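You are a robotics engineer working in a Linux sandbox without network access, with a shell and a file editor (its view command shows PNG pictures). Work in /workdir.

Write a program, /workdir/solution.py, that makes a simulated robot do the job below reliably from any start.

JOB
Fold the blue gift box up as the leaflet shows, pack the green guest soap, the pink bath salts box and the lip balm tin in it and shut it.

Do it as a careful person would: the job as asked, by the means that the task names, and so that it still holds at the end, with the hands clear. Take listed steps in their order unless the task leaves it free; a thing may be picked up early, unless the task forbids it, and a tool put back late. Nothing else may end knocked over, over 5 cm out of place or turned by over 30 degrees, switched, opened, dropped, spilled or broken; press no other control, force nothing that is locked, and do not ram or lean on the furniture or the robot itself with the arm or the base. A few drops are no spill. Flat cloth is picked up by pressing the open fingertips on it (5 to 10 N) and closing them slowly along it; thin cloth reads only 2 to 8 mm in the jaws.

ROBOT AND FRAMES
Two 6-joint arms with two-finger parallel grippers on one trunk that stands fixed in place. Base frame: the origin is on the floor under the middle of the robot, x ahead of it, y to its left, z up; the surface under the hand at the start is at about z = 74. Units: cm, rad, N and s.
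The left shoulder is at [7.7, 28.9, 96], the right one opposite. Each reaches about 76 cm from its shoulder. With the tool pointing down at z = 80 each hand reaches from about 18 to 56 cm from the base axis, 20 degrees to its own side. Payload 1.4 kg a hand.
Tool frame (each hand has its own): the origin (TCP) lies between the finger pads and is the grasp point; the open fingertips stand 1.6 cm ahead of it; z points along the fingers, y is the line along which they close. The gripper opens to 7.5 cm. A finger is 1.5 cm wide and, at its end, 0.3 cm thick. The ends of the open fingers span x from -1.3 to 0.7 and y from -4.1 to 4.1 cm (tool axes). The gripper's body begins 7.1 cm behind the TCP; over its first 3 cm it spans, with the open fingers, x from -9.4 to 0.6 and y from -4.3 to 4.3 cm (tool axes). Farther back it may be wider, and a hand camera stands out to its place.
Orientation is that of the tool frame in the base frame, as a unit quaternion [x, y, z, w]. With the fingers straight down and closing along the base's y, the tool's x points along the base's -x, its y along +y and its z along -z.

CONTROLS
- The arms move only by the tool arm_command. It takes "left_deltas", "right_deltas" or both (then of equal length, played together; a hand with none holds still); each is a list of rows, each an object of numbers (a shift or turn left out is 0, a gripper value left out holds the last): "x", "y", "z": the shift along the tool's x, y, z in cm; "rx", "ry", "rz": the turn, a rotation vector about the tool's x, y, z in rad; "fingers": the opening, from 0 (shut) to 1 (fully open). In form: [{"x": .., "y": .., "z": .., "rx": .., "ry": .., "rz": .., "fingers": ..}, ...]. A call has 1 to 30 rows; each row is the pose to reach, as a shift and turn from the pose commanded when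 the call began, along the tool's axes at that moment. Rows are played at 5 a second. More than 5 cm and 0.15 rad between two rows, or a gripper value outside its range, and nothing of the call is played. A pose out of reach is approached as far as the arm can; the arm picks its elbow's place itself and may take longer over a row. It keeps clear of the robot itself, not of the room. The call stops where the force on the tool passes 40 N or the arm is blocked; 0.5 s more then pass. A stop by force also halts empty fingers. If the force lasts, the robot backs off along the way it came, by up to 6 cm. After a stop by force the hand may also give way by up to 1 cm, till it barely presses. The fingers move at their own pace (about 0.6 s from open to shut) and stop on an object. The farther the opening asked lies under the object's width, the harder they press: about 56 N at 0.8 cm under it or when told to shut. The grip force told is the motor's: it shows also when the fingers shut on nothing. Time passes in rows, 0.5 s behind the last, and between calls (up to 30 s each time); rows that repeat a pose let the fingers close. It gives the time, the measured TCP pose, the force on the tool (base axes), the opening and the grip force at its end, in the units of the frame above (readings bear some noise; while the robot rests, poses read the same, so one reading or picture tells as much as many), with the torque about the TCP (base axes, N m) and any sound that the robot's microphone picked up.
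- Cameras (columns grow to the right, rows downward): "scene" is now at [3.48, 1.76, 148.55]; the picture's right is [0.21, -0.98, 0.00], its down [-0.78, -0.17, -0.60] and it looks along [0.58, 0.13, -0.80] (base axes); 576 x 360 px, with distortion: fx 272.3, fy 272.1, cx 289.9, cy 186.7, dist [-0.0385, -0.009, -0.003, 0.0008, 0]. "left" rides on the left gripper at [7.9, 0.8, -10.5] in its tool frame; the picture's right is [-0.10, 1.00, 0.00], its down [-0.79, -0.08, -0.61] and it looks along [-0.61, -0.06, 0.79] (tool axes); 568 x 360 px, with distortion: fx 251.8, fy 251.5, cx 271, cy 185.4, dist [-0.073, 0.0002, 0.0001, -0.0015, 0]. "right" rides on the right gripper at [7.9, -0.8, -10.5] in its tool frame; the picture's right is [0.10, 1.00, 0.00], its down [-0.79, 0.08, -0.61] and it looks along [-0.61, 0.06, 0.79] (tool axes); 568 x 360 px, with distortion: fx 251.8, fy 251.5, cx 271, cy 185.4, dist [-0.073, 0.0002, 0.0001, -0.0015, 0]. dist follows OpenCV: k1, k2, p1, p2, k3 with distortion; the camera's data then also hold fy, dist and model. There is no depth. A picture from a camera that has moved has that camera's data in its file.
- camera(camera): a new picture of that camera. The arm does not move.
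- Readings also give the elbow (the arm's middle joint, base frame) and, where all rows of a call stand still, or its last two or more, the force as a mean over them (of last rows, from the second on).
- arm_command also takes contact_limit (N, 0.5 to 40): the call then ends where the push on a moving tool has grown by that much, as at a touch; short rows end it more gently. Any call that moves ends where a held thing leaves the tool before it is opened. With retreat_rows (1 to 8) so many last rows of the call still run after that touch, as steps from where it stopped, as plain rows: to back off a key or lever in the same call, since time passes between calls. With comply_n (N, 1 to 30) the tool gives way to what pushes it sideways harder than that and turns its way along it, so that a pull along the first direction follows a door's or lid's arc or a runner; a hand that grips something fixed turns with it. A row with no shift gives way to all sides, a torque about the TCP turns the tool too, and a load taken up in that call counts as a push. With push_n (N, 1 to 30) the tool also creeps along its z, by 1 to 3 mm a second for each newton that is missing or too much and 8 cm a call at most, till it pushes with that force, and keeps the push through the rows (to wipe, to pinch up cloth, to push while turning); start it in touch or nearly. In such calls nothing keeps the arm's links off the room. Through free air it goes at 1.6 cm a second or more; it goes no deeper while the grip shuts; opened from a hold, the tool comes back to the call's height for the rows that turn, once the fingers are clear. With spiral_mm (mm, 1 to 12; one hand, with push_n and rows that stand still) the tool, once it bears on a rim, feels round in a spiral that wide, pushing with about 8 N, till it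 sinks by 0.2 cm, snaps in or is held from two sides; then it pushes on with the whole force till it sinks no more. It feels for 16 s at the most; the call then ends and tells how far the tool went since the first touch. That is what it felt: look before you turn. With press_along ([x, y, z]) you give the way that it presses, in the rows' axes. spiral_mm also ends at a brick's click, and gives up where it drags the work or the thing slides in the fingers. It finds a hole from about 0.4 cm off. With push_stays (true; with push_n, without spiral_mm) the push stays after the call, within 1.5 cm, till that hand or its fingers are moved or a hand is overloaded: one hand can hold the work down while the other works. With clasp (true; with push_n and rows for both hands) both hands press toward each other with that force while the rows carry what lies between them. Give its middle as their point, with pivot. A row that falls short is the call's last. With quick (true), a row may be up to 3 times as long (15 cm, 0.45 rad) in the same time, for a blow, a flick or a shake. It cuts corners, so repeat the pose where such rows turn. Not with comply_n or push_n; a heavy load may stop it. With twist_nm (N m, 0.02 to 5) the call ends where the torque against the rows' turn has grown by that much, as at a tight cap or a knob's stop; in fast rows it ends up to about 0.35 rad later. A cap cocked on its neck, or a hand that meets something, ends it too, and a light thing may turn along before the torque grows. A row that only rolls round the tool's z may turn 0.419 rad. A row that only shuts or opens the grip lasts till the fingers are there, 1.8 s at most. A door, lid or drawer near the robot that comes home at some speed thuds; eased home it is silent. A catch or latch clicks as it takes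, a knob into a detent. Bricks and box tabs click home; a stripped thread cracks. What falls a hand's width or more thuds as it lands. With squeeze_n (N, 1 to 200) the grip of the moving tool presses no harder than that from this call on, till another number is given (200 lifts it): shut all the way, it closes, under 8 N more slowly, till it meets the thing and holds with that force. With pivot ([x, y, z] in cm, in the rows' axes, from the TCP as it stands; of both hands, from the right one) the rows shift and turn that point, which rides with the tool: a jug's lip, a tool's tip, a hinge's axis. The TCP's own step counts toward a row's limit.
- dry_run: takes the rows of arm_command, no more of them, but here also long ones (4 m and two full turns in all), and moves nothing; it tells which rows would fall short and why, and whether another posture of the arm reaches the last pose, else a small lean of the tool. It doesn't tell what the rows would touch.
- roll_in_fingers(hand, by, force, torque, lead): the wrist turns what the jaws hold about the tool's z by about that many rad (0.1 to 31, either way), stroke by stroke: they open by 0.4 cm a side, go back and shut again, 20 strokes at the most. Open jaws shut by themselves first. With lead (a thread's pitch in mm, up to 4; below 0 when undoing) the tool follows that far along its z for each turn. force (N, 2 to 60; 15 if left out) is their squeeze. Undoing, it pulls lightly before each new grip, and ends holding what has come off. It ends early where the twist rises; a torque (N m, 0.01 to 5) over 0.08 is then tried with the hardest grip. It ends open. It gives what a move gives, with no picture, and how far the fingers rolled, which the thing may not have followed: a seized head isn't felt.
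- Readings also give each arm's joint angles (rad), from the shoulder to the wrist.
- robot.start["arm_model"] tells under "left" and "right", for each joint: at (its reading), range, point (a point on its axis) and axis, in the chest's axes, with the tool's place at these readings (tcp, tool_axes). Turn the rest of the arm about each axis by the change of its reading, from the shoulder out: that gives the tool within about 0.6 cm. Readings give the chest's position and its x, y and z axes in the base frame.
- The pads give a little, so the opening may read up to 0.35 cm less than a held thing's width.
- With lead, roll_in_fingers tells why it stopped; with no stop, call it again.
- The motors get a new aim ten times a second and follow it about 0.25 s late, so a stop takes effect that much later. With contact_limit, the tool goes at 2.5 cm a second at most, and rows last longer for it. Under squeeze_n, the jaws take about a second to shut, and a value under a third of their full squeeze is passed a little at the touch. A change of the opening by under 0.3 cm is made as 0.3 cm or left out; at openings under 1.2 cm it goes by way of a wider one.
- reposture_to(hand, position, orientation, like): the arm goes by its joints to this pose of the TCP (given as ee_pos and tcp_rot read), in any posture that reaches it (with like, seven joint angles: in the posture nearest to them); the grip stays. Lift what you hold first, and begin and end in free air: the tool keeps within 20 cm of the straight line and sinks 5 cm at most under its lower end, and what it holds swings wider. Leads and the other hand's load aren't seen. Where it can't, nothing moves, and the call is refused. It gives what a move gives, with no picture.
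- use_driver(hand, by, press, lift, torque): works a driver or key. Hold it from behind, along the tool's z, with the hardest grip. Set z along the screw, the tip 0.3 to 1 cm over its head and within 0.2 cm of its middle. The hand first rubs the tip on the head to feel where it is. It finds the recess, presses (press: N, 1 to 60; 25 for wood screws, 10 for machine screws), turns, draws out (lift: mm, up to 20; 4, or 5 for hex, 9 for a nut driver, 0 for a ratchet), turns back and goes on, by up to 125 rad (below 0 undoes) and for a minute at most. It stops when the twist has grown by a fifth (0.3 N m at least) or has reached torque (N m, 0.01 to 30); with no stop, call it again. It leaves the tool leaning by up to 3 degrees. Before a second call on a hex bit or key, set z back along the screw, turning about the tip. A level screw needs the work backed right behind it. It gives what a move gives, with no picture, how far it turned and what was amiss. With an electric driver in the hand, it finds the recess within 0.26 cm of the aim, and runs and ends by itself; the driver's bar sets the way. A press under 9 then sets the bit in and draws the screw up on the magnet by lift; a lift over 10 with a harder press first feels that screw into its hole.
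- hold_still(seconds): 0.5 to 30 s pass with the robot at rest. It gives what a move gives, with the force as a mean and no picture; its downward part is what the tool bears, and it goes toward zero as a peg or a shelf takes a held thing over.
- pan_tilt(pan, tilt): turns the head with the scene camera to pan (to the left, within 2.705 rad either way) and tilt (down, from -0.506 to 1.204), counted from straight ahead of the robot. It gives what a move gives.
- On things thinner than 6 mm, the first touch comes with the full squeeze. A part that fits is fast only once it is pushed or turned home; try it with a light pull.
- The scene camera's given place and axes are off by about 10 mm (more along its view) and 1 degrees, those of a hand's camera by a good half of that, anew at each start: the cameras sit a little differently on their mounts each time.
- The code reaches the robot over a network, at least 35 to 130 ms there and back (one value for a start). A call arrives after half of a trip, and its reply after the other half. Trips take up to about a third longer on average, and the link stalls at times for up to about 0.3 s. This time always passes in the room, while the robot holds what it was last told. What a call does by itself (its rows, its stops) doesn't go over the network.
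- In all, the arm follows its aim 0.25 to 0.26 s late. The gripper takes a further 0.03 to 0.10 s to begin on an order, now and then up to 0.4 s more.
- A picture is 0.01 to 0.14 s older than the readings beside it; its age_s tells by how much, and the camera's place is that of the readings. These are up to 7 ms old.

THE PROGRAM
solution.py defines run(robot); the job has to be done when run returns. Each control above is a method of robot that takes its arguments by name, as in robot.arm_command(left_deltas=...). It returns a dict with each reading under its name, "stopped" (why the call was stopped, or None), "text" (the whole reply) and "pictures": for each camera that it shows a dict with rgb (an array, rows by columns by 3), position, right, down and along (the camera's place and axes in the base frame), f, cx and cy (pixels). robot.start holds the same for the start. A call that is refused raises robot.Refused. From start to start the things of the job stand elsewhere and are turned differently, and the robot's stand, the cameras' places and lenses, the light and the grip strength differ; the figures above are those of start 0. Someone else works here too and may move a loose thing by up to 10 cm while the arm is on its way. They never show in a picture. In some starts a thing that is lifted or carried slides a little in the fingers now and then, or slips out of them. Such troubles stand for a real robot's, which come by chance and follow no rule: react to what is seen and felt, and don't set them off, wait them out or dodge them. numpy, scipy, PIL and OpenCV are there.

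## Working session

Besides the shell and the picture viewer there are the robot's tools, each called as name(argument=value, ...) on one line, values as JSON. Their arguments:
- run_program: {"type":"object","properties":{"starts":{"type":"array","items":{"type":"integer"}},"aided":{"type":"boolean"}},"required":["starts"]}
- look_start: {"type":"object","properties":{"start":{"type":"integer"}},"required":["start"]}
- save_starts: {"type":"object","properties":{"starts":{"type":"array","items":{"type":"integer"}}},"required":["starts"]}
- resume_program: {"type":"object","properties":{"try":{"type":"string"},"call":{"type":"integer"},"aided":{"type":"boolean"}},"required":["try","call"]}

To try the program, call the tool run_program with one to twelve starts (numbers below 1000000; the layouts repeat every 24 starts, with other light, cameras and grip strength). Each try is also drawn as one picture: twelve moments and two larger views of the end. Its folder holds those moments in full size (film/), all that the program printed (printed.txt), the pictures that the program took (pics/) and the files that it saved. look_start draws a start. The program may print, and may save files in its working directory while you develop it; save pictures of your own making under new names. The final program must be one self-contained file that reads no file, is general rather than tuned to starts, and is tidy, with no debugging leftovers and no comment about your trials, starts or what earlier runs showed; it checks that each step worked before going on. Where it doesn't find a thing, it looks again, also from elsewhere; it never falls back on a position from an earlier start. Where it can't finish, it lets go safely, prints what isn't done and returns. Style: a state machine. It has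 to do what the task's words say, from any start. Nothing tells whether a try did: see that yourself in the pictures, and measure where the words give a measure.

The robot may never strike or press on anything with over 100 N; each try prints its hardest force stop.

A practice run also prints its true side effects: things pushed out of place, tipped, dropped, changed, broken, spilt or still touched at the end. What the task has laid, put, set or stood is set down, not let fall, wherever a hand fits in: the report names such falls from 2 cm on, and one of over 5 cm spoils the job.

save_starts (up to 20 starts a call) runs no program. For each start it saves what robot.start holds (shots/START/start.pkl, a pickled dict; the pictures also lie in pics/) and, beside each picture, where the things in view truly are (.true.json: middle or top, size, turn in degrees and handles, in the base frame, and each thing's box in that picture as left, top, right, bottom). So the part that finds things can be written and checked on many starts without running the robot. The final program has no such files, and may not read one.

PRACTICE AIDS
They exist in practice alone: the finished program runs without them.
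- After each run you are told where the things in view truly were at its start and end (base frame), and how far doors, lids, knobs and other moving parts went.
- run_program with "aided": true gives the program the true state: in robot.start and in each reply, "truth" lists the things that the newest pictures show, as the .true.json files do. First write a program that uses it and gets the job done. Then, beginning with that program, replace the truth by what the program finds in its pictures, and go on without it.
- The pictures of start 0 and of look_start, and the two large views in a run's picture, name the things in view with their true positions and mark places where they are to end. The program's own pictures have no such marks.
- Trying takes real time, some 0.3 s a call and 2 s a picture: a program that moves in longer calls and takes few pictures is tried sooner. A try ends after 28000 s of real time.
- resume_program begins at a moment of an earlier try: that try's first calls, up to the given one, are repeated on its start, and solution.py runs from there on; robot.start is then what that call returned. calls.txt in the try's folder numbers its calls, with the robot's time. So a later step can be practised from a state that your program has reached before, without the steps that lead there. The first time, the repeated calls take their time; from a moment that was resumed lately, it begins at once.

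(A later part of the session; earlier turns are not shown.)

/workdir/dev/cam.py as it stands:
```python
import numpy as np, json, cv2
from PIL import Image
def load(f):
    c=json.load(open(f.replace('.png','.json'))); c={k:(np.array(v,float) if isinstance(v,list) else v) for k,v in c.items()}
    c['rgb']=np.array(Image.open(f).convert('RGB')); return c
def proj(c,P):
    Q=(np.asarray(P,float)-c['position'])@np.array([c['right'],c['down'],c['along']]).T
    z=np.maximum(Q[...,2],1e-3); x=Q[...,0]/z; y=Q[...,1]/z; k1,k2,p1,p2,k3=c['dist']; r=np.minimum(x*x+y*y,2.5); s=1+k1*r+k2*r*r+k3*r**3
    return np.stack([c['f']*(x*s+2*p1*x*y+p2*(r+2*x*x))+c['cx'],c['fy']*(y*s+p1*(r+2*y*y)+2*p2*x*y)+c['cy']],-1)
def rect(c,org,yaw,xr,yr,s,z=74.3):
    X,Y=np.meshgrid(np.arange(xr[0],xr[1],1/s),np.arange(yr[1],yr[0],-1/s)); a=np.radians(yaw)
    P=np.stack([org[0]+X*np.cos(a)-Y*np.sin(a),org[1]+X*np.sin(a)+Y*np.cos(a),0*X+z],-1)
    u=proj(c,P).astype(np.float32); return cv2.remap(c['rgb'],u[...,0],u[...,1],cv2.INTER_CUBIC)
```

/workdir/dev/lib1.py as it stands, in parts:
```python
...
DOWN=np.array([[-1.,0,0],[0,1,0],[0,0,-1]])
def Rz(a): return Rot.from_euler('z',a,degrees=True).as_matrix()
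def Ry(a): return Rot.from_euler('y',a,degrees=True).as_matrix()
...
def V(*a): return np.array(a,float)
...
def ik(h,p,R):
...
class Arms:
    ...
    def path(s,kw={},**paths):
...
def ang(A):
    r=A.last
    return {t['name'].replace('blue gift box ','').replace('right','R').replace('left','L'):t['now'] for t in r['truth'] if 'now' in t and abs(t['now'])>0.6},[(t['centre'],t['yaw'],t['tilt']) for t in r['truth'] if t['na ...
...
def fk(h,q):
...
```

View /tmp/m.png

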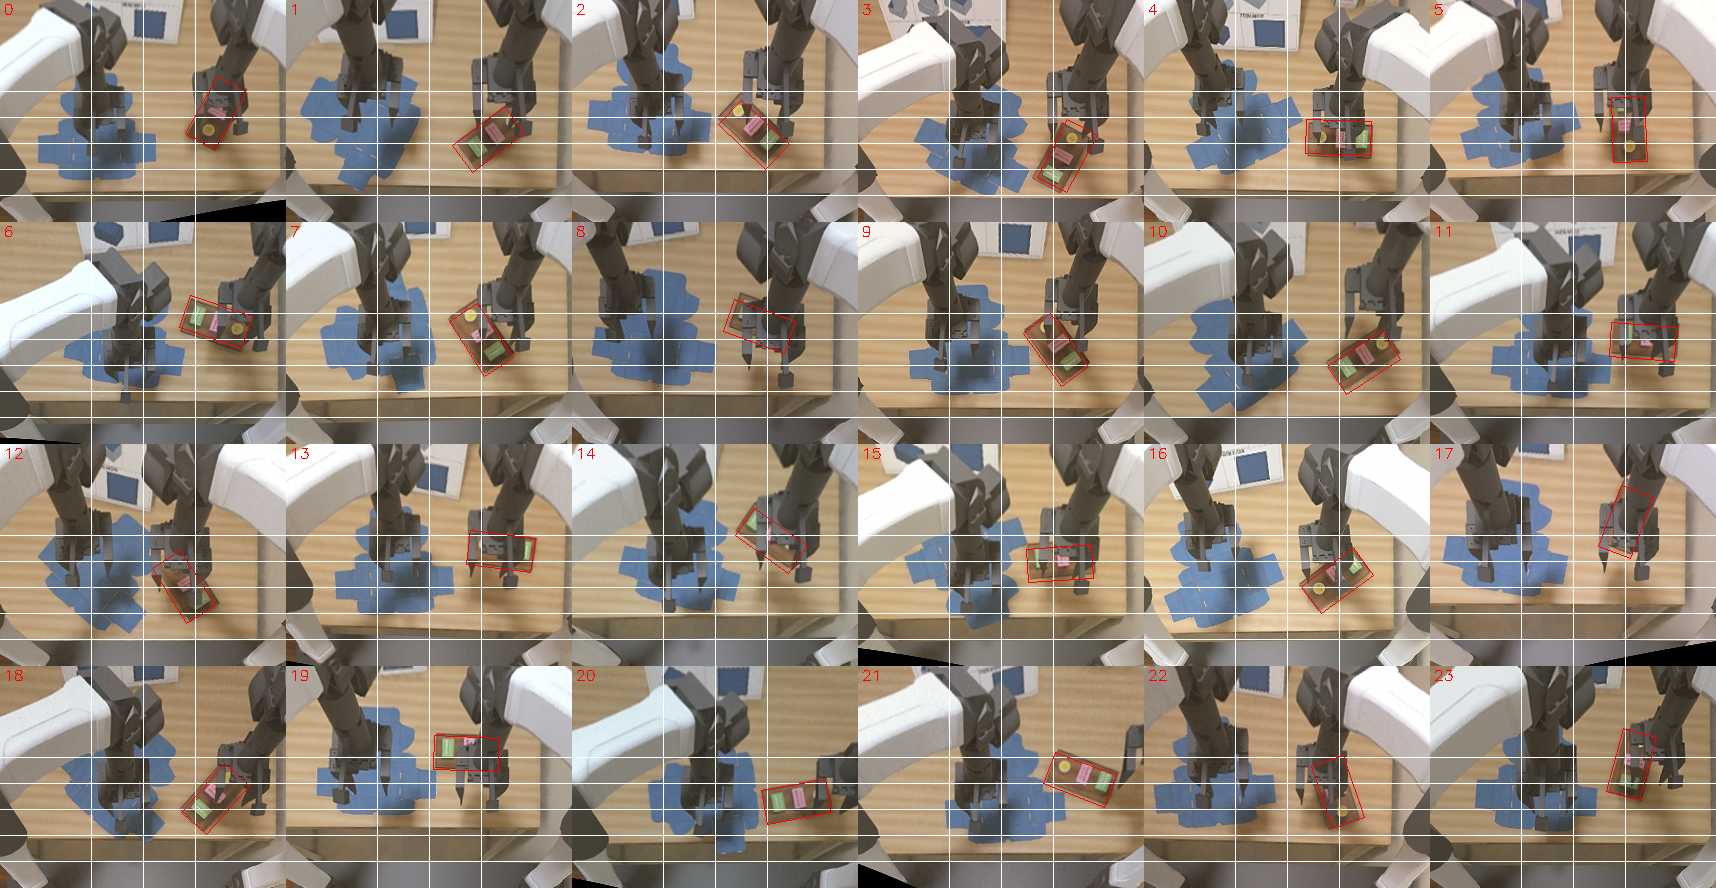

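```bash
cd /workdir; cat > dev/geo.py <<'E'
"""Offline geometry: convex parts of the hands, panels of the box, distances, drawing."""
import sys; sys.path.insert(0,'/workdir/dev')
from lib1 import *
from scipy.spatial import ConvexHull
def cbox(x,y,z): return np.array([[a,b,c] for a in x for b in y for c in z],float)
def cyl(a,b,r,n=10):
    a,b=np.array(a,float),np.array(b,float); d=(b-a)/np.linalg.norm(b-a); u=np.cross(d,[.3,.5,.8]); u/=np.linalg.norm(u); v=np.cross(d,u)
    return np.array([p+r*(np.cos(t)*u+np.sin(t)*v) for p in(a,b) for t in np.arange(n)*2*np.pi/n])
def hand_parts(h,gap):
    g=gap/2; P={}
    for s in(1,-1):
        P['tip%d'%s]=np.r_[cbox((-.55,.6),(s*g,s*(g+.3)),(1.6,)),cbox((-2.4,.6),(s*g,s*(g+.65)),(-.4,))]
        P['fin%d'%s]=np.r_[cbox((-2.4,.6),(s*g,s*(g+.65)),(-.4,)),cbox((-6.6,.6),(s*g,s*(g+2.0)),(-4.6,)),[[-1.5,s*(g+2.9),-4.8]]]
        P['root%d'%s]=np.r_[cbox((-6.6,.6),(s*g,s*(g+2.0)),(-4.6,)),cbox((-9.2,.6),(s*g,s*(g+1.6)),(-6.4,-7.1)),[[-1.5,s*(g+2.9),-4.8]]]
    P['body']=cbox((-9.4,.6),(-4.3,4.3),(-7.1,-9.3))
    P['motor']=cyl((-4.4,0,-9.3),(-4.4,0,-19.5),3.0)
    c=.8 if h=='left' else -.8
    P['boom']=cyl((-2,0,-12),(8,c,-12),.6,4)
    P['cam']=cbox((7.2,10),(c-1.3,c+1.3),(-10.3,-13.2))
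    return P
def arm_parts(h,p,R,gap):
    P={k:v@R.T+p for k,v in hand_parts(h,gap).items()}
    q=ik(h,p,R)
    if q is not None:
        _,_,J,A=fk(h,q)
        P['j6']=cyl(J[4]+A[4]*(3 if h=='left' else -3),J[4]+A[4]*(8.5 if h=='left' else -8.5),3.0)
        P['j5']=cyl(J[3]-A[3]*3.8,J[3]+A[3]*3.8,3.2)
        P['fore']=cyl(J[2]+(0,0,3),J[3],3.3); P['upper']=cyl(J[1],J[2],3.8)
    return P
def mirror(P): return [(-x,y) for x,y in P][::-1]
def flipy(P): return [(x,-y) for x,y in P][::-1]
EAR=[(9.5,-12.0),(12.6,-11.7),(15.0,-10.3),(15.0,-6.3),(9.5,-6.15)]
WING=[(8.68,12.5),(10.5,13.3),(12.3,14.9),(14.05,17.5),(14.05,21.2),(8.68,23.1)]
rect=lambda a,b,c,d:[(a,c),(b,c),(b,d),(a,d)]
PAN={'base':(None,None,None,rect(-9.83,9.83,-5.9,5.9)),
 'front':('base',(0,-5.9),(-1,0),rect(-9.5,9.5,-12.15,-5.9)),'back':('base',(0,5.9),(1,0),rect(-9.5,9.5,5.9,12.19)),
 'lid':('back',(0,12.19),(1,0),rect(-8.68,8.68,12.19,23.68)),
 'tuck':('lid',(0,23.68),(1,0),[(-8.2,23.68),(8.2,23.68),(8.2,27.6),(7.6,28.9),(6.4,29.4),(-6.4,29.4),(-7.6,28.9),(-8.2,27.6)])}
for n,s in(('R',1),('L',-1)):
    f=(lambda P:P) if s>0 else mirror
    PAN[n+'fe']=('front',(9.5*s,0),(0,-s),f(EAR)); PAN[n+'be']=('back',(9.5*s,0),(0,-s),f(flipy(EAR)))
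    PAN[n+'out']=('base',(9.83*s,0),(0,-s),f(rect(9.83,16.13,-6,6))); PAN[n+'top']=(n+'out',(16.13*s,0),(0,-s),f(rect(16.13,16.79,-5.7,5.7)))
    PAN[n+'in']=(n+'top',(16.79*s,0),(0,-s),f([(16.79,-5.6),(22.9,-5.3),(22.9,5.3),(16.79,5.6)])); PAN[n+'wing']=('lid',(8.68*s,0),(0,-s),f(WING))
def panels(ang,c=V(0,0,0),RB=np.eye(3)):
    T={};out={}
    for k,(par,piv,ax,poly) in PAN.items():
        if par is None: T[k]=(RB,c)
        else:
            R=Rot.from_rotvec(np.radians(ang.get(k,0))*V(*ax,0)).as_matrix(); o=V(*piv,.15); Rp,tp=T[par]; T[k]=(Rp@R,tp+Rp@(o-R@o))
        out[k]=np.array([[x,y,z] for z in(0,.3) for x,y in poly])@T[k][0].T+T[k][1]
    return out
def dist(A,B):
    """distance between convex sets (Gilbert); 0 when they meet"""
    v=A[0]-B[0]
    for i in range(200):
        w=A[np.argmin(A@v)]-B[np.argmax(B@v)]; n=np.linalg.norm(v)
        if n<.02: return 0.
        if n-w@v/n<.02: break
        d=w-v; v=v+d*np.clip(-v@d/(d@d),0,1)
    return max(0.,float(w@v/n))
def nearest(P,Q,skip=lambda a,b:False,far=6):
    best=(far,None,None); S=lambda X:{k:(v.mean(0),np.linalg.norm(v-v.mean(0),axis=1).max()) for k,v in X.items()}; sp,sq=S(P),S(Q)
    for a in P:
        for b in Q:
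            if skip(a,b) or np.linalg.norm(sp[a][0]-sq[b][0])-sp[a][1]-sq[b][1]>best[0]: continue
            d=dist(P[a],Q[b])
            if d<best[0]: best=(round(d,1),a,b)
    return best
def wire(im,parts,pr,col):
    for v in parts.values():
        H=ConvexHull(v); u=pr(v)
        for i,(t,nb) in enumerate(zip(H.simplices,H.neighbors)):
            for k in range(3):
                if H.equations[i,:3]@H.equations[nb[k],:3]<.98:
                    a,b=t[(k+1)%3],t[(k+2)%3]; cv2.line(im,tuple(np.clip(u[a]*16,-1e6,1e6).astype(int)),tuple(np.clip(u[b]*16,-1e6,1e6).astype(int)),col,1,cv2.LINE_AA,4)
E
python3 - <<'E'
import sys; sys.path.insert(0,'/workdir/dev')
from geo import *
import cam
ims=[]
for f,p,R,g,crop in (('019_right',V(42.13,12.1,83.73),DOWN,0,(190,130,410,360)),('021_right',V(42,12.2,83.72),Rz(-80)@DOWN,3.82,(190,130,410,360)),('028_right',V(42.2,11.9,76.35),DOWN,0,(160,90,380,320)),('022_scene',V(42,12.2,83.72),Rz(-80)@DOWN,3.82,(200,50,480,280))):
    c=cam.load(f'runs/005_start9/pics/{f}.png'); s=2.6
    im=cv2.resize(c['rgb'],None,fx=s,fy=s,interpolation=cv2.INTER_CUBIC); im=(255*(im/255.)**.7).astype(np.uint8)
    P=arm_parts('left',p,R,g); P.pop('upper');P.pop('fore')
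    wire(im,P,lambda v:(cam.proj(c,v)+.5)*s,(255,0,0))
    if 'scene' in f:
        P=arm_parts('right',V(42,-6.2,82.3),Rz(80)@Ry(-60)@DOWN,7.5);P.pop('upper');wire(im,P,lambda v:(cam.proj(c,v)+.5)*s,(0,200,0))
    im=im[int(crop[1]*s):int(crop[1]*s)+595,int(crop[0]*s):int(crop[2]*s)]
    ims.append(im if 'scene' in f else im[::-1,::-1])
a=np.hstack(ims[:2]);b=np.hstack(ims[2:]);a=np.pad(a,((0,0),(0,b.shape[1]-a.shape[1]),(0,0)))
Image.fromarray(np.vstack([a,b])).save('/tmp/m.png')
E
```

```text
(no output)
```

View /tmp/m.png

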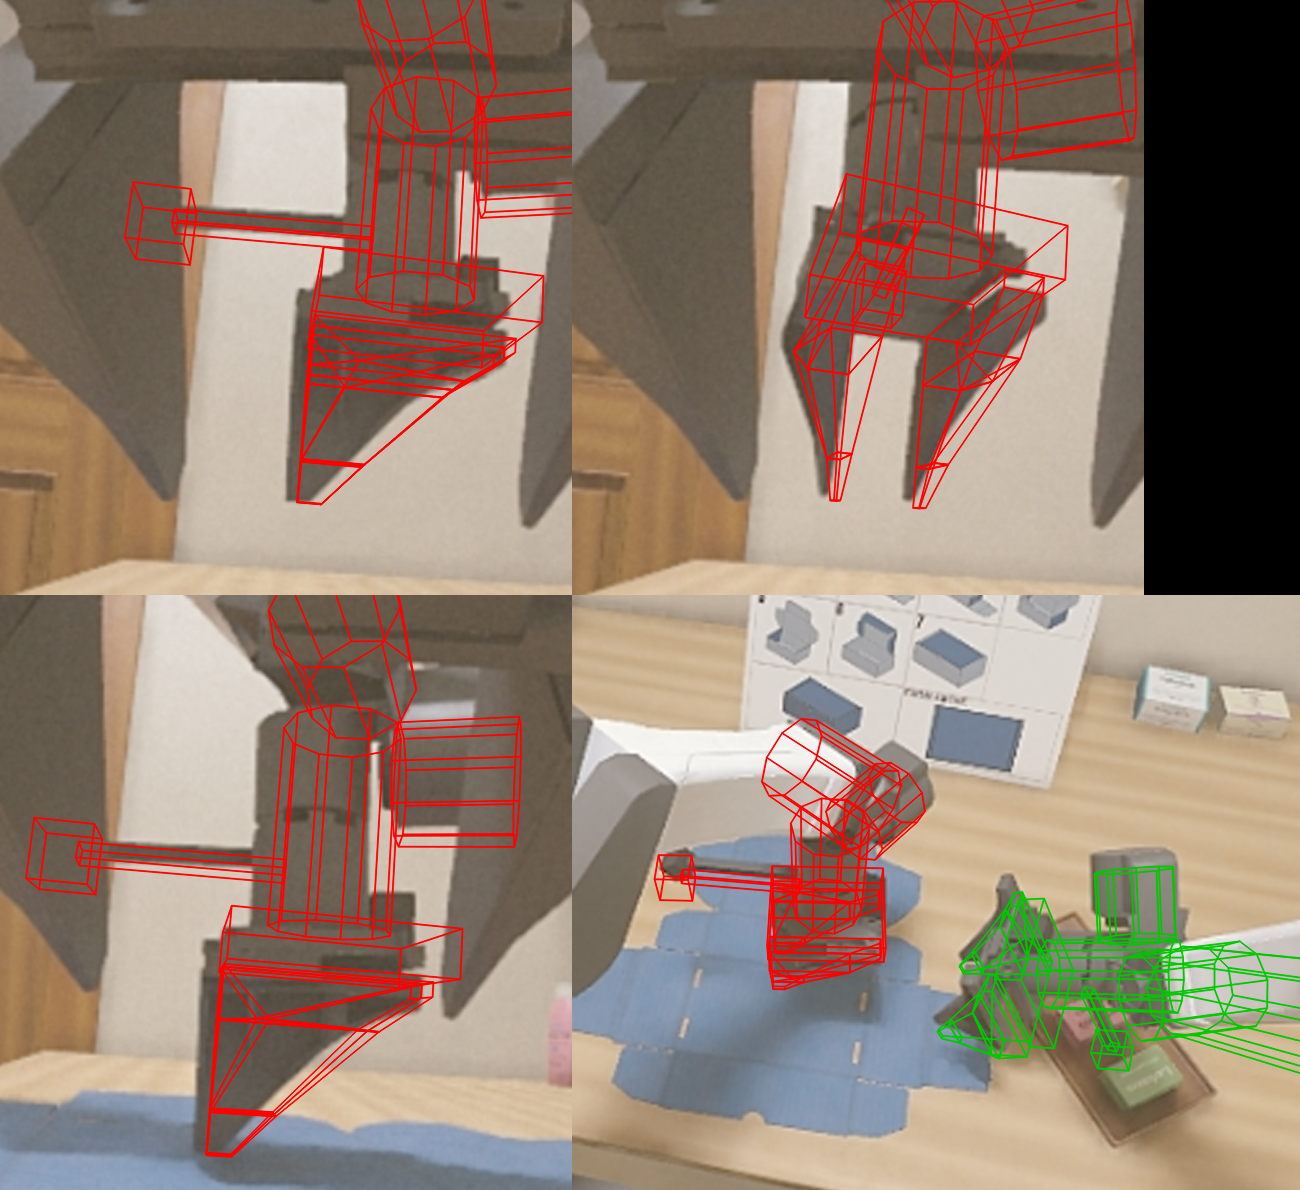

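```bash
cd /workdir; ls; ls dev; cat dev/lib1.py
```

```text
dev
m.py
mont.py
p.sh
pics
runs
shots
solution.py
start0
tab.py
cam.py
fitk.py
geo.py
kin.py
lib0.py
lib1.py
import numpy as np, cv2, json, pickle
from scipy.spatial.transform import Rotation as Rot
from PIL import Image
np.set_printoptions(precision=2,suppress=True,linewidth=200)
DOWN=np.array([[-1.,0,0],[0,1,0],[0,0,-1]])
def Rz(a): return Rot.from_euler('z',a,degrees=True).as_matrix()
def Ry(a): return Rot.from_euler('y',a,degrees=True).as_matrix()
def Rx(a): return Rot.from_euler('x',a,degrees=True).as_matrix()
def V(*a): return np.array(a,float)
LO=V(-2.583,-1.536,0.035,-1.536,0.035,-2.059); HI=V(3.019,2.059,3.054,1.536,3.107,2.059)
def ik(h,p,R):
    s=1 if h=='left' else -1
    W=np.asarray(p)-16.63*R[:,2]-4.4*R[:,0]-V(6,30*s,96)
    az=np.arctan2(W[1],W[0]); A=Rz(np.degrees(az)); Rl=A.T@R; z=Rl[:,2]
    yaw=np.arcsin(np.clip(z[1],-1,1)); pit=np.arctan2(-z[2],z[0])
    r=np.hypot(W[0],W[1])-2-7.4*np.cos(pit); hz=W[2]+7.4*np.sin(pit)
    L1,L2=26.4,np.hypot(24.5,6); d=np.hypot(r,hz)
    if d>L1+L2: return None
    a1=np.arctan2(hz,r)+np.arccos(np.clip((L1*L1+d*d-L2*L2)/(2*L1*d),-1,1))
    a2=np.arctan2(hz-L1*np.sin(a1),r-L1*np.cos(a1))-np.arctan2(6,24.5)
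    q2=np.pi/2-a1; q3=-a2-q2+np.pi/2; q4=pit+a2
    B=Ry(np.degrees(pit))@Rz(np.degrees(yaw)); M=B.T@Rl
    roll=np.arctan2(M[2,1],M[1,1])
    return V(-s*az,q2,q3,q4,np.pi/2+s*yaw,-s*roll)
def margin(h,p,R):
    q=ik(h,p,R)
    if q is None: return -9
    hi=HI.copy(); hi[2]=3.2; lo=LO.copy(); lo[2]=0.25+0.25
    return min((q-lo).min(),(hi-q).min())
LOG=[]
class Arms:
    def __init__(s,robot,cmd=None):
        s.r=robot; s.last=robot.start; s.quiet=False; s.keys=set(robot.start)|{'left_mean force','right_mean force'}|{h+" joints allow a turn about the tool's z of" for h in('left','right')}
        s.cmd={h:s.meas(h) for h in('left','right')}
        if cmd: s.cmd=cmd
    def meas(s,h): return np.array(s.last[h+'_ee_pos'],float),Rot.from_quat(s.last[h+'_tcp_rot']).as_matrix()
    def path(s,kw={},**paths):
        n=max(len(v) for v in paths.values())
        for k in range(0,n,30):
            args={}
            for h,P in paths.items():
                p0,R0=s.cmd[h]; rows=[]
                for i in range(k,min(n,k+30)):
                    g=P[min(i,len(P)-1)]
                    if margin(h,g[0],g[1])<0: print('UNREACH',h,g[0],ik(h,g[0],g[1]))
                    row=dict(zip(('x','y','z','rx','ry','rz'),map(float,np.r_[R0.T@(np.array(g[0])-p0),Rot.from_matrix(R0.T@g[1]).as_rotvec()])))
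                    if len(g)>2 and g[2] is not None: row['fingers']=float(g[2])
                    rows.append(row)
                args[h+'_deltas']=rows; s.cmd[h]=(np.array(g[0],float),g[1])
            s.last=s.r.arm_command(**args,**kw)
            LOG.append((dict(s.cmd),{k:v for k,v in s.last.items() if k not in('pictures','text')})); pickle.dump(LOG,open('log.pkl','wb'))
            for h in paths:
                if s.last['stopped'] or any(k.startswith(h+' hand out of reach') for k in s.last):
                    print('  RESYNC',h,s.last['stopped']); s.cmd[h]=s.meas(h)
        for h in paths:
            p,R=s.meas(h)
            if not s.quiet: print(h[0],'cmd',s.cmd[h][0],'err',p-s.cmd[h][0],'rot',np.round(np.degrees(Rot.from_matrix(R@s.cmd[h][1].T).as_rotvec()),1),'F',s.last[h+'_wrist_force'],'gap',s.last[h+'_finger_gap'],s.last['stopped'] or '')
        for k in s.last:
            if k not in s.keys: print('  !!',k[:30],s.last[k])
        return s.last
    def go(s,step=4.0,rstep=0.14,kw={},**goals):
        n=1
        for h,g in goals.items():
            p0,R0=s.cmd[h]
            n=max(n,int(np.ceil(np.linalg.norm(np.array(g[0])-p0)/step)),int(np.ceil(Rot.from_matrix(R0.T@g[1]).magnitude()/rstep)))
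        P={}
        for h,g in goals.items():
            p0,R0=s.cmd[h]; rv=Rot.from_matrix(R0.T@g[1]).as_rotvec()
            P[h]=[(p0+(np.array(g[0])-p0)*i/n,R0@Rot.from_rotvec(rv*i/n).as_matrix(),g[2] if len(g)>2 else None) for i in range(1,n+1)]
        return s.path(kw,**P)
    def look(s,cam,angles=True):
        r=s.r.camera(camera=cam)
        if angles and 'truth' in r:
            print('   ',cam,{t['name'].replace('blue gift box ','').replace('right','R').replace('left','L'):t['now'] for t in r['truth'] if 'now' in t and abs(t['now'])>0.6},[(t['centre'],t['yaw'],t['tilt']) for t in r['truth'] if t['name']=='blue gift box'])
        return r
TIP=V(-0.3,0,1.6)
class Box:
    def __init__(s,truth):
        t=[t for t in truth if t['name']=='blue gift box'][0]
        s.c=V(t['centre'][0],t['centre'][1],74.0); s.R=Rz(t['yaw'])
    def pose(s,p,cam,lean=(0,0),g=None,tip=TIP):
        """cam: heading (deg, box frame) of the camera side; lean: (heading the fingers point to, deg from vertical)"""
        R=Rz(cam+180)@DOWN
        h=np.radians(lean[0]); R=Rot.from_rotvec(np.radians(lean[1])*V(np.sin(h),-np.cos(h),0)).as_matrix()@R
        R=s.R@R
        return (s.c+s.R@V(*p)-R@tip,R,g)
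    def tip(s,A,h,tip=TIP):
        p,R=A.meas(h); return s.R.T@(p+R@tip-s.c)
def ang(A):
    r=A.last
    return {t['name'].replace('blue gift box ','').replace('right','R').replace('left','L'):t['now'] for t in r['truth'] if 'now' in t and abs(t['now'])>0.6},[(t['centre'],t['yaw'],t['tilt']) for t in r['truth'] if t['name']=='blue gift box']
def e(a): return V(np.cos(np.radians(a)),np.sin(np.radians(a)))
KQ=V(80,80,80,10,10,10)
def fk(h,q):
    s=1 if h=='left' else -1
    A=Rz(np.degrees(-s*q[0])); o=V(6,30*s,96); lat=A[:,1]
    d=lambda a:A@V(np.cos(a),0,np.sin(a))
    a1=np.pi/2-q[1]; a2=np.pi/2-q[1]-q[2]; pit=q[3]-a2
    p2=o+2*d(0); p3=p2+26.4*d(a1); p4=p3+24.5*d(a2)+6*d(a2+np.pi/2); W=p4+7.4*d(-pit)
    B=A@Ry(np.degrees(pit)); C=B@Rz(np.degrees(s*(q[4]-np.pi/2))); D=C@Rx(np.degrees(-s*q[5]))
    R=D@np.array([[0,0,1.],[0,1,0],[-1,0,0]])
    return W+16.63*R[:,2]+4.4*R[:,0],R,np.array([o,p2,p3,p4,W,W]),np.array([V(0,0,-s),lat,lat,lat,s*B[:,2],-s*C[:,0]])
def loaded(h,p,R,F,at):
    """pose to command so that the tool rests at p,R while its point at (tool axes) pushes with F"""
    q=ik(h,p,R)
    if q is None: print('NO IK',h,p); return p,R
    _,_,P,A=fk(h,q); tau=np.cross(A,(p+R@at-P)/100)@F
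    return fk(h,q+tau/KQ)[:2]
def _pose(s,h,p,cam,lean=(0,0),g=None,tip=TIP,F=None):
    p,R,g=s.pose(p,cam,lean,g,tip)
    if F is not None: p,R=loaded(h,p,R,s.R@V(*F),tip)
    return p,R,g
Box.P=_pose
```

```bash
cd /workdir; cat dev/geo.py; cat dev/cam.py; cat m.py; cat p.sh
```

```text
"""Offline geometry: convex parts of the hands, panels of the box, distances, drawing."""
import sys; sys.path.insert(0,'/workdir/dev')
from lib1 import *
from scipy.spatial import ConvexHull
def cbox(x,y,z): return np.array([[a,b,c] for a in x for b in y for c in z],float)
def cyl(a,b,r,n=10):
    a,b=np.array(a,float),np.array(b,float); d=(b-a)/np.linalg.norm(b-a); u=np.cross(d,[.3,.5,.8]); u/=np.linalg.norm(u); v=np.cross(d,u)
    return np.array([p+r*(np.cos(t)*u+np.sin(t)*v) for p in(a,b) for t in np.arange(n)*2*np.pi/n])
def hand_parts(h,gap):
    g=gap/2; P={}
    for s in(1,-1):
        P['tip%d'%s]=np.r_[cbox((-.55,.6),(s*g,s*(g+.3)),(1.6,)),cbox((-2.4,.6),(s*g,s*(g+.65)),(-.4,))]
        P['fin%d'%s]=np.r_[cbox((-2.4,.6),(s*g,s*(g+.65)),(-.4,)),cbox((-6.6,.6),(s*g,s*(g+2.0)),(-4.6,)),[[-1.5,s*(g+2.9),-4.8]]]
        P['root%d'%s]=np.r_[cbox((-6.6,.6),(s*g,s*(g+2.0)),(-4.6,)),cbox((-9.2,.6),(s*g,s*(g+1.6)),(-6.4,-7.1)),[[-1.5,s*(g+2.9),-4.8]]]
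    P['body']=cbox((-9.4,.6),(-4.3,4.3),(-7.1,-9.3))
    P['motor']=cyl((-4.4,0,-9.3),(-4.4,0,-19.5),3.0)
    c=.8 if h=='left' else -.8
    P['boom']=cyl((-2,0,-12),(8,c,-12),.6,4)
    P['cam']=cbox((7.2,10),(c-1.3,c+1.3),(-10.3,-13.2))
    return P
def arm_parts(h,p,R,gap):
    P={k:v@R.T+p for k,v in hand_parts(h,gap).items()}
    q=ik(h,p,R)
    if q is not None:
        _,_,J,A=fk(h,q)
        P['j6']=cyl(J[4]+A[4]*(3 if h=='left' else -3),J[4]+A[4]*(8.5 if h=='left' else -8.5),3.0)
        P['j5']=cyl(J[3]-A[3]*3.8,J[3]+A[3]*3.8,3.2)
        P['fore']=cyl(J[2]+(0,0,3),J[3],3.3); P['upper']=cyl(J[1],J[2],3.8)
    return P
def mirror(P): return [(-x,y) for x,y in P][::-1]
def flipy(P): return [(x,-y) for x,y in P][::-1]
EAR=[(9.5,-12.0),(12.6,-11.7),(15.0,-10.3),(15.0,-6.3),(9.5,-6.15)]
WING=[(8.68,12.5),(10.5,13.3),(12.3,14.9),(14.05,17.5),(14.05,21.2),(8.68,23.1)]
rect=lambda a,b,c,d:[(a,c),(b,c),(b,d),(a,d)]
PAN={'base':(None,None,None,rect(-9.83,9.83,-5.9,5.9)),
 'front':('base',(0,-5.9),(-1,0),rect(-9.5,9.5,-12.15,-5.9)),'back':('base',(0,5.9),(1,0),rect(-9.5,9.5,5.9,12.19)),
 'lid':('back',(0,12.19),(1,0),rect(-8.68,8.68,12.19,23.68)),
 'tuck':('lid',(0,23.68),(1,0),[(-8.2,23.68),(8.2,23.68),(8.2,27.6),(7.6,28.9),(6.4,29.4),(-6.4,29.4),(-7.6,28.9),(-8.2,27.6)])}
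for n,s in(('R',1),('L',-1)):
    f=(lambda P:P) if s>0 else mirror
    PAN[n+'fe']=('front',(9.5*s,0),(0,-s),f(EAR)); PAN[n+'be']=('back',(9.5*s,0),(0,-s),f(flipy(EAR)))
    PAN[n+'out']=('base',(9.83*s,0),(0,-s),f(rect(9.83,16.13,-6,6))); PAN[n+'top']=(n+'out',(16.13*s,0),(0,-s),f(rect(16.13,16.79,-5.7,5.7)))
    PAN[n+'in']=(n+'top',(16.79*s,0),(0,-s),f([(16.79,-5.6),(22.9,-5.3),(22.9,5.3),(16.79,5.6)])); PAN[n+'wing']=('lid',(8.68*s,0),(0,-s),f(WING))
def panels(ang,c=V(0,0,0),RB=np.eye(3)):
    T={};out={}
    for k,(par,piv,ax,poly) in PAN.items():
        if par is None: T[k]=(RB,c)
        else:
            R=Rot.from_rotvec(np.radians(ang.get(k,0))*V(*ax,0)).as_matrix(); o=V(*piv,.15); Rp,tp=T[par]; T[k]=(Rp@R,tp+Rp@(o-R@o))
        out[k]=np.array([[x,y,z] for z in(0,.3) for x,y in poly])@T[k][0].T+T[k][1]
    return out
def dist(A,B):
    """distance between convex sets (Gilbert); 0 when they meet"""
    v=A[0]-B[0]
    for i in range(200):
        w=A[np.argmin(A@v)]-B[np.argmax(B@v)]; n=np.linalg.norm(v)
        if n<.02: return 0.
        if n-w@v/n<.02: break
        d=w-v; v=v+d*np.clip(-v@d/(d@d),0,1)
    return max(0.,float(w@v/n))
def nearest(P,Q,skip=lambda a,b:False,far=6):
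    best=(far,None,None); S=lambda X:{k:(v.mean(0),np.linalg.norm(v-v.mean(0),axis=1).max()) for k,v in X.items()}; sp,sq=S(P),S(Q)
    for a in P:
        for b in Q:
            if skip(a,b) or np.linalg.norm(sp[a][0]-sq[b][0])-sp[a][1]-sq[b][1]>best[0]: continue
            d=dist(P[a],Q[b])
            if d<best[0]: best=(round(d,1),a,b)
    return best
def wire(im,parts,pr,col):
    for v in parts.values():
        H=ConvexHull(v); u=pr(v)
        for i,(t,nb) in enumerate(zip(H.simplices,H.neighbors)):
            for k in range(3):
                if H.equations[i,:3]@H.equations[nb[k],:3]<.98:
                    a,b=t[(k+1)%3],t[(k+2)%3]; cv2.line(im,tuple(np.clip(u[a]*16,-1e6,1e6).astype(int)),tuple(np.clip(u[b]*16,-1e6,1e6).astype(int)),col,1,cv2.LINE_AA,4)
import numpy as np, json, cv2
from PIL import Image
def load(f):
    c=json.load(open(f.replace('.png','.json'))); c={k:(np.array(v,float) if isinstance(v,list) else v) for k,v in c.items()}
    c['rgb']=np.array(Image.open(f).convert('RGB')); return c
def proj(c,P):
    Q=(np.asarray(P,float)-c['position'])@np.array([c['right'],c['down'],c['along']]).T
    z=np.maximum(Q[...,2],1e-3); x=Q[...,0]/z; y=Q[...,1]/z; k1,k2,p1,p2,k3=c['dist']; r=np.minimum(x*x+y*y,2.5); s=1+k1*r+k2*r*r+k3*r**3
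    return np.stack([c['f']*(x*s+2*p1*x*y+p2*(r+2*x*x))+c['cx'],c['fy']*(y*s+p1*(r+2*y*y)+2*p2*x*y)+c['cy']],-1)
def rect(c,org,yaw,xr,yr,s,z=74.3):
    X,Y=np.meshgrid(np.arange(xr[0],xr[1],1/s),np.arange(yr[1],yr[0],-1/s)); a=np.radians(yaw)
    P=np.stack([org[0]+X*np.cos(a)-Y*np.sin(a),org[1]+X*np.sin(a)+Y*np.cos(a),0*X+z],-1)
    u=proj(c,P).astype(np.float32); return cv2.remap(c['rgb'],u[...,0],u[...,1],cv2.INTER_CUBIC)
#!/usr/bin/env python3
# montage: m.py run cols scale names...  (names: numbers or 'all'); hand pictures are turned upright
import sys,glob,os
from PIL import Image,ImageDraw
run=sorted(glob.glob(f'/workdir/runs/{int(sys.argv[1]):03d}_*'))[0]; cols=int(sys.argv[2]); sc=float(sys.argv[3])
fs=[f for f in sorted(glob.glob(run+'/pics/*.png')) if not os.path.basename(f).startswith('000')]
a=sys.argv[4:]
crop=None
for x in a:
    if x.startswith('crop='): crop=tuple(map(int,x[5:].split(',')))
a=[x for x in a if not x.startswith('crop=')]
if a and a[0] in('scene','left','right'): fs=[f for f in fs if a[0] in os.path.basename(f)]; a=a[1:]
if a and ':' in a[0]: fs=eval('fs['+a[0]+']')
elif a: fs=[fs[int(x)] for x in a]
w,h=(576,360) if not crop else (crop[2]-crop[0],crop[3]-crop[1])
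w,h=int(w*sc),int(h*sc)
M=Image.new('RGB',(w*cols,h*((len(fs)+cols-1)//cols)))
for i,f in enumerate(fs):
    im=Image.open(f).convert('RGB')
    if 'scene' not in f: im=im.rotate(180)
    if crop: im=im.crop(crop)
    im=im.resize((int(im.width*sc),int(im.height*sc)),Image.BICUBIC); ImageDraw.Draw(im).text((3,3),os.path.basename(f)[:-4],fill='red')
    M.paste(im,(w*(i%cols),h*(i//cols)))
M.save('/tmp/m.png'); print(len(fs),M.size)
#!/bin/bash
d=$(ls -d /workdir/runs/* | tail -1); echo $d; head -${1:-60} $d/printed.txt | cut -c1-220
```

View /workdir/start0/pics/000_scene.png

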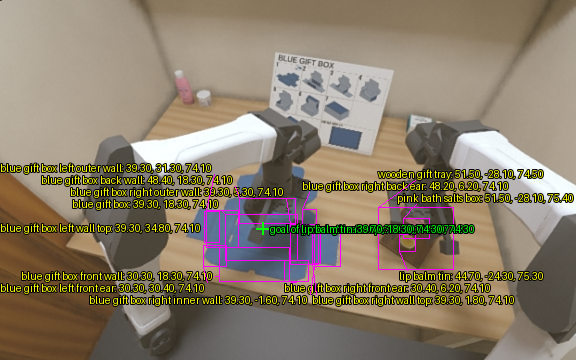

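```bash
cd /workdir; tail -n +102 solution.py; ls runs; ls runs/015_start9; cat runs/015_start9/calls.txt | head -40; ./p.sh 60
```

```text
    return W+16.63*R[:,2]+4.4*R[:,0],R,np.array([o,p2,p3,p4,W,W]),np.array([V(0,0,-s),lat,lat,lat,s*B[:,2],-s*C[:,0]])
def loaded(h,p,R,F,at):
    """pose to command so that the tool rests at p,R while its point at (tool axes) pushes with F"""
    q=ik(h,p,R)
    if q is None: print('NO IK',h,p); return p,R
    _,_,P,A=fk(h,q); tau=np.cross(A,(p+R@at-P)/100)@F
    return fk(h,q+tau/KQ)[:2]
def _pose(s,h,p,cam,lean=(0,0),g=None,tip=TIP,F=None):
    p,R,g=s.pose(p,cam,lean,g,tip)
    if F is not None: p,R=loaded(h,p,R,s.R@V(*F),tip)
    return p,R,g
Box.P=_pose
def run(robot):
    A=Arms(robot); B=Box(robot.start['truth']); A.quiet=True
    g=0; tip=V(-.1,0,1.6); l=20
    P=lambda x,z,f=(0,0):B.P('right',(x,-8.5,z),-90,(180,l),g,tip=tip,F=(f[0],0,f[1]))
    def say(*a): print(*a,B.tip(A,'right',tip),A.last['right_wrist_force'],list(ang(A)[0].items()))
    def arc(a,r=4.2,b=0,fr=0,ft=0): return P(*(V(9.5,.15)+r*e(a)+b*e(a-90)),-fr*e(a)+ft*e(a+90))
    A.go(right=P(18,3)); A.go(right=P(17,.5),step=2)
    A.go(right=P(14,.5),step=1); say('under')
    a0=15
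    for top in (75,90,105,120,135,150,165,180):
        A.path(right=[arc(a,4.2,.3,0,1.5) for a in range(a0,top+1,5)]+([arc(175,4.2,.3,0,8)]*5 if top==180 else [])); say(top)
        a0=max(15,top//2-20)
        A.path(right=[arc(a,4.2,.3) for a in range(top,a0,-10)]); say('   back')
    A.last=robot.hold_still(seconds=30); say('   30s')
    A.path(right=[arc(a,4.2,.3,0,1.5) for a in range(a0,top+1,5)]+([arc(175,4.2,.3,0,8)]*5 if top==180 else [])); say(top)
    A.last=robot.hold_still(seconds=30); say('   30s')
    A.path(right=[arc(a,4.2,.3) for a in range(top,a0,-10)]); say('   back')
    A.last=robot.hold_still(seconds=30); say('   30s')
    A.look('scene')
002_start1
004_start6
005_start9
006_start9
007_start9
008_start9
009_start9
010_start9
011_start9
012_start9
013_start9
014_start9
015_start9
calls.txt
film
film.png
log.pkl
pics
printed.txt
solution.py
1 1.2 s pan_tilt
2 2.7 s arm_command
3 4.1 s arm_command
4 5.4 s arm_command
5 6.6 s arm_command
6 8.1 s arm_command
7 10.7 s arm_command
8 10.7 s camera
9 12.3 s arm_command
10 13.8 s arm_command
11 15.0 s arm_command
12 15.8 s arm_command
13 16.5 s arm_command
14 17.3 s arm_command
15 18.0 s arm_command
16 19.8 s arm_command
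17 20.7 s arm_command
18 22.3 s arm_command
19 24.6 s arm_command
20 26.4 s arm_command
21 27.9 s arm_command
22 29.3 s arm_command
23 30.1 s arm_command
24 30.8 s arm_command
25 31.6 s arm_command
26 32.3 s arm_command
27 34.1 s arm_command
28 35.1 s arm_command
29 36.6 s arm_command
30 39.0 s arm_command
31 40.8 s arm_command
32 42.3 s arm_command
33 43.7 s arm_command
34 44.4 s arm_command
35 45.2 s arm_command
36 45.9 s arm_command
37 46.7 s arm_command
38 48.2 s arm_command
39 49.2 s arm_command
40 50.7 s arm_command
/workdir/runs/015_start9
under [14.9  -8.52  0.44] [0.2, -3.6, 0.6] [('R front ear', 20.2)]
75 [10.67 -8.34  4.52] [-1.1, -1.9, -0.5] [('R front ear', 83.3)]
   back [13.51 -8.34  2.17] [-0.8, 0.2, 0.9] [('R front ear', 49.4)]
90 [ 9.74 -8.28  4.8 ] [-1.9, -0.5, 0.6] [('R front ear', 95.0)]
   back [13.4  -8.3   2.49] [-0.6, 1.4, 1.2] [('R front ear', 51.4)]
105 [ 8.55 -8.26  4.71] [-0.5, -1.0, 0.3] [('R front ear', 109.7)]
   back [13.15 -8.34  2.7 ] [-1.1, 0.0, 1.8] [('R front ear', 54.9)]
120 [ 7.75 -8.26  4.35] [-1.2, -1.4, 0.3] [('R front ear', 120.4)]
   back [12.63 -8.38  3.19] [0.9, 1.8, -0.1] [('R front ear', 61.6)]
135 [ 6.65 -8.28  3.61] [-0.9, -1.8, 0.4] [('R front ear', 135.9)]
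   back [12.21 -8.54  3.27] [0.2, 0.2, -0.1] [('R front ear', 70.1)]
150 [ 5.99 -8.22  2.96] [0.1, -0.9, 0.6] [('R front ear', 146.8)]
   back [11.88 -8.41  3.53] [1.8, 0.9, -1.0] [('R front ear', 77.6)]
165 [ 5.56 -8.27  1.77] [-0.3, -0.4, 1.2] [('R front ear', 161.8)]
   back [11.61 -8.48  3.74] [0.6, 0.3, -0.5] [('R front ear', 86.3)]
180 [ 5.61 -8.24  0.86] [0.7, -1.0, 7.6] [('R front ear', 172.0)]
   back [10.63 -8.43  4.27] [0.6, 0.5, 0.3] [('R front ear', 96.7)]
   30s [10.67 -8.43  4.29] [-0.8, 0.0, 0.5] [('R front ear', 96.5)]
180 [ 5.66 -8.26  0.83] [-1.1, -1.7, 7.5] [('R front ear', 172.0)]
   30s [ 5.65 -8.26  0.83] [0.4, -1.4, 8.0] [('R front ear', 172.0)]
   back [10.44 -8.57  4.16] [0.1, 1.3, 0.3] [('R front ear', 103.8)]
   30s [10.51 -8.51  4.19] [0.1, 0.3, -0.6] [('R front ear', 103.8)]
    scene {'R front ear': 103.8} [([39.8, 12.2, 74.2], -88.0, 0)]
```

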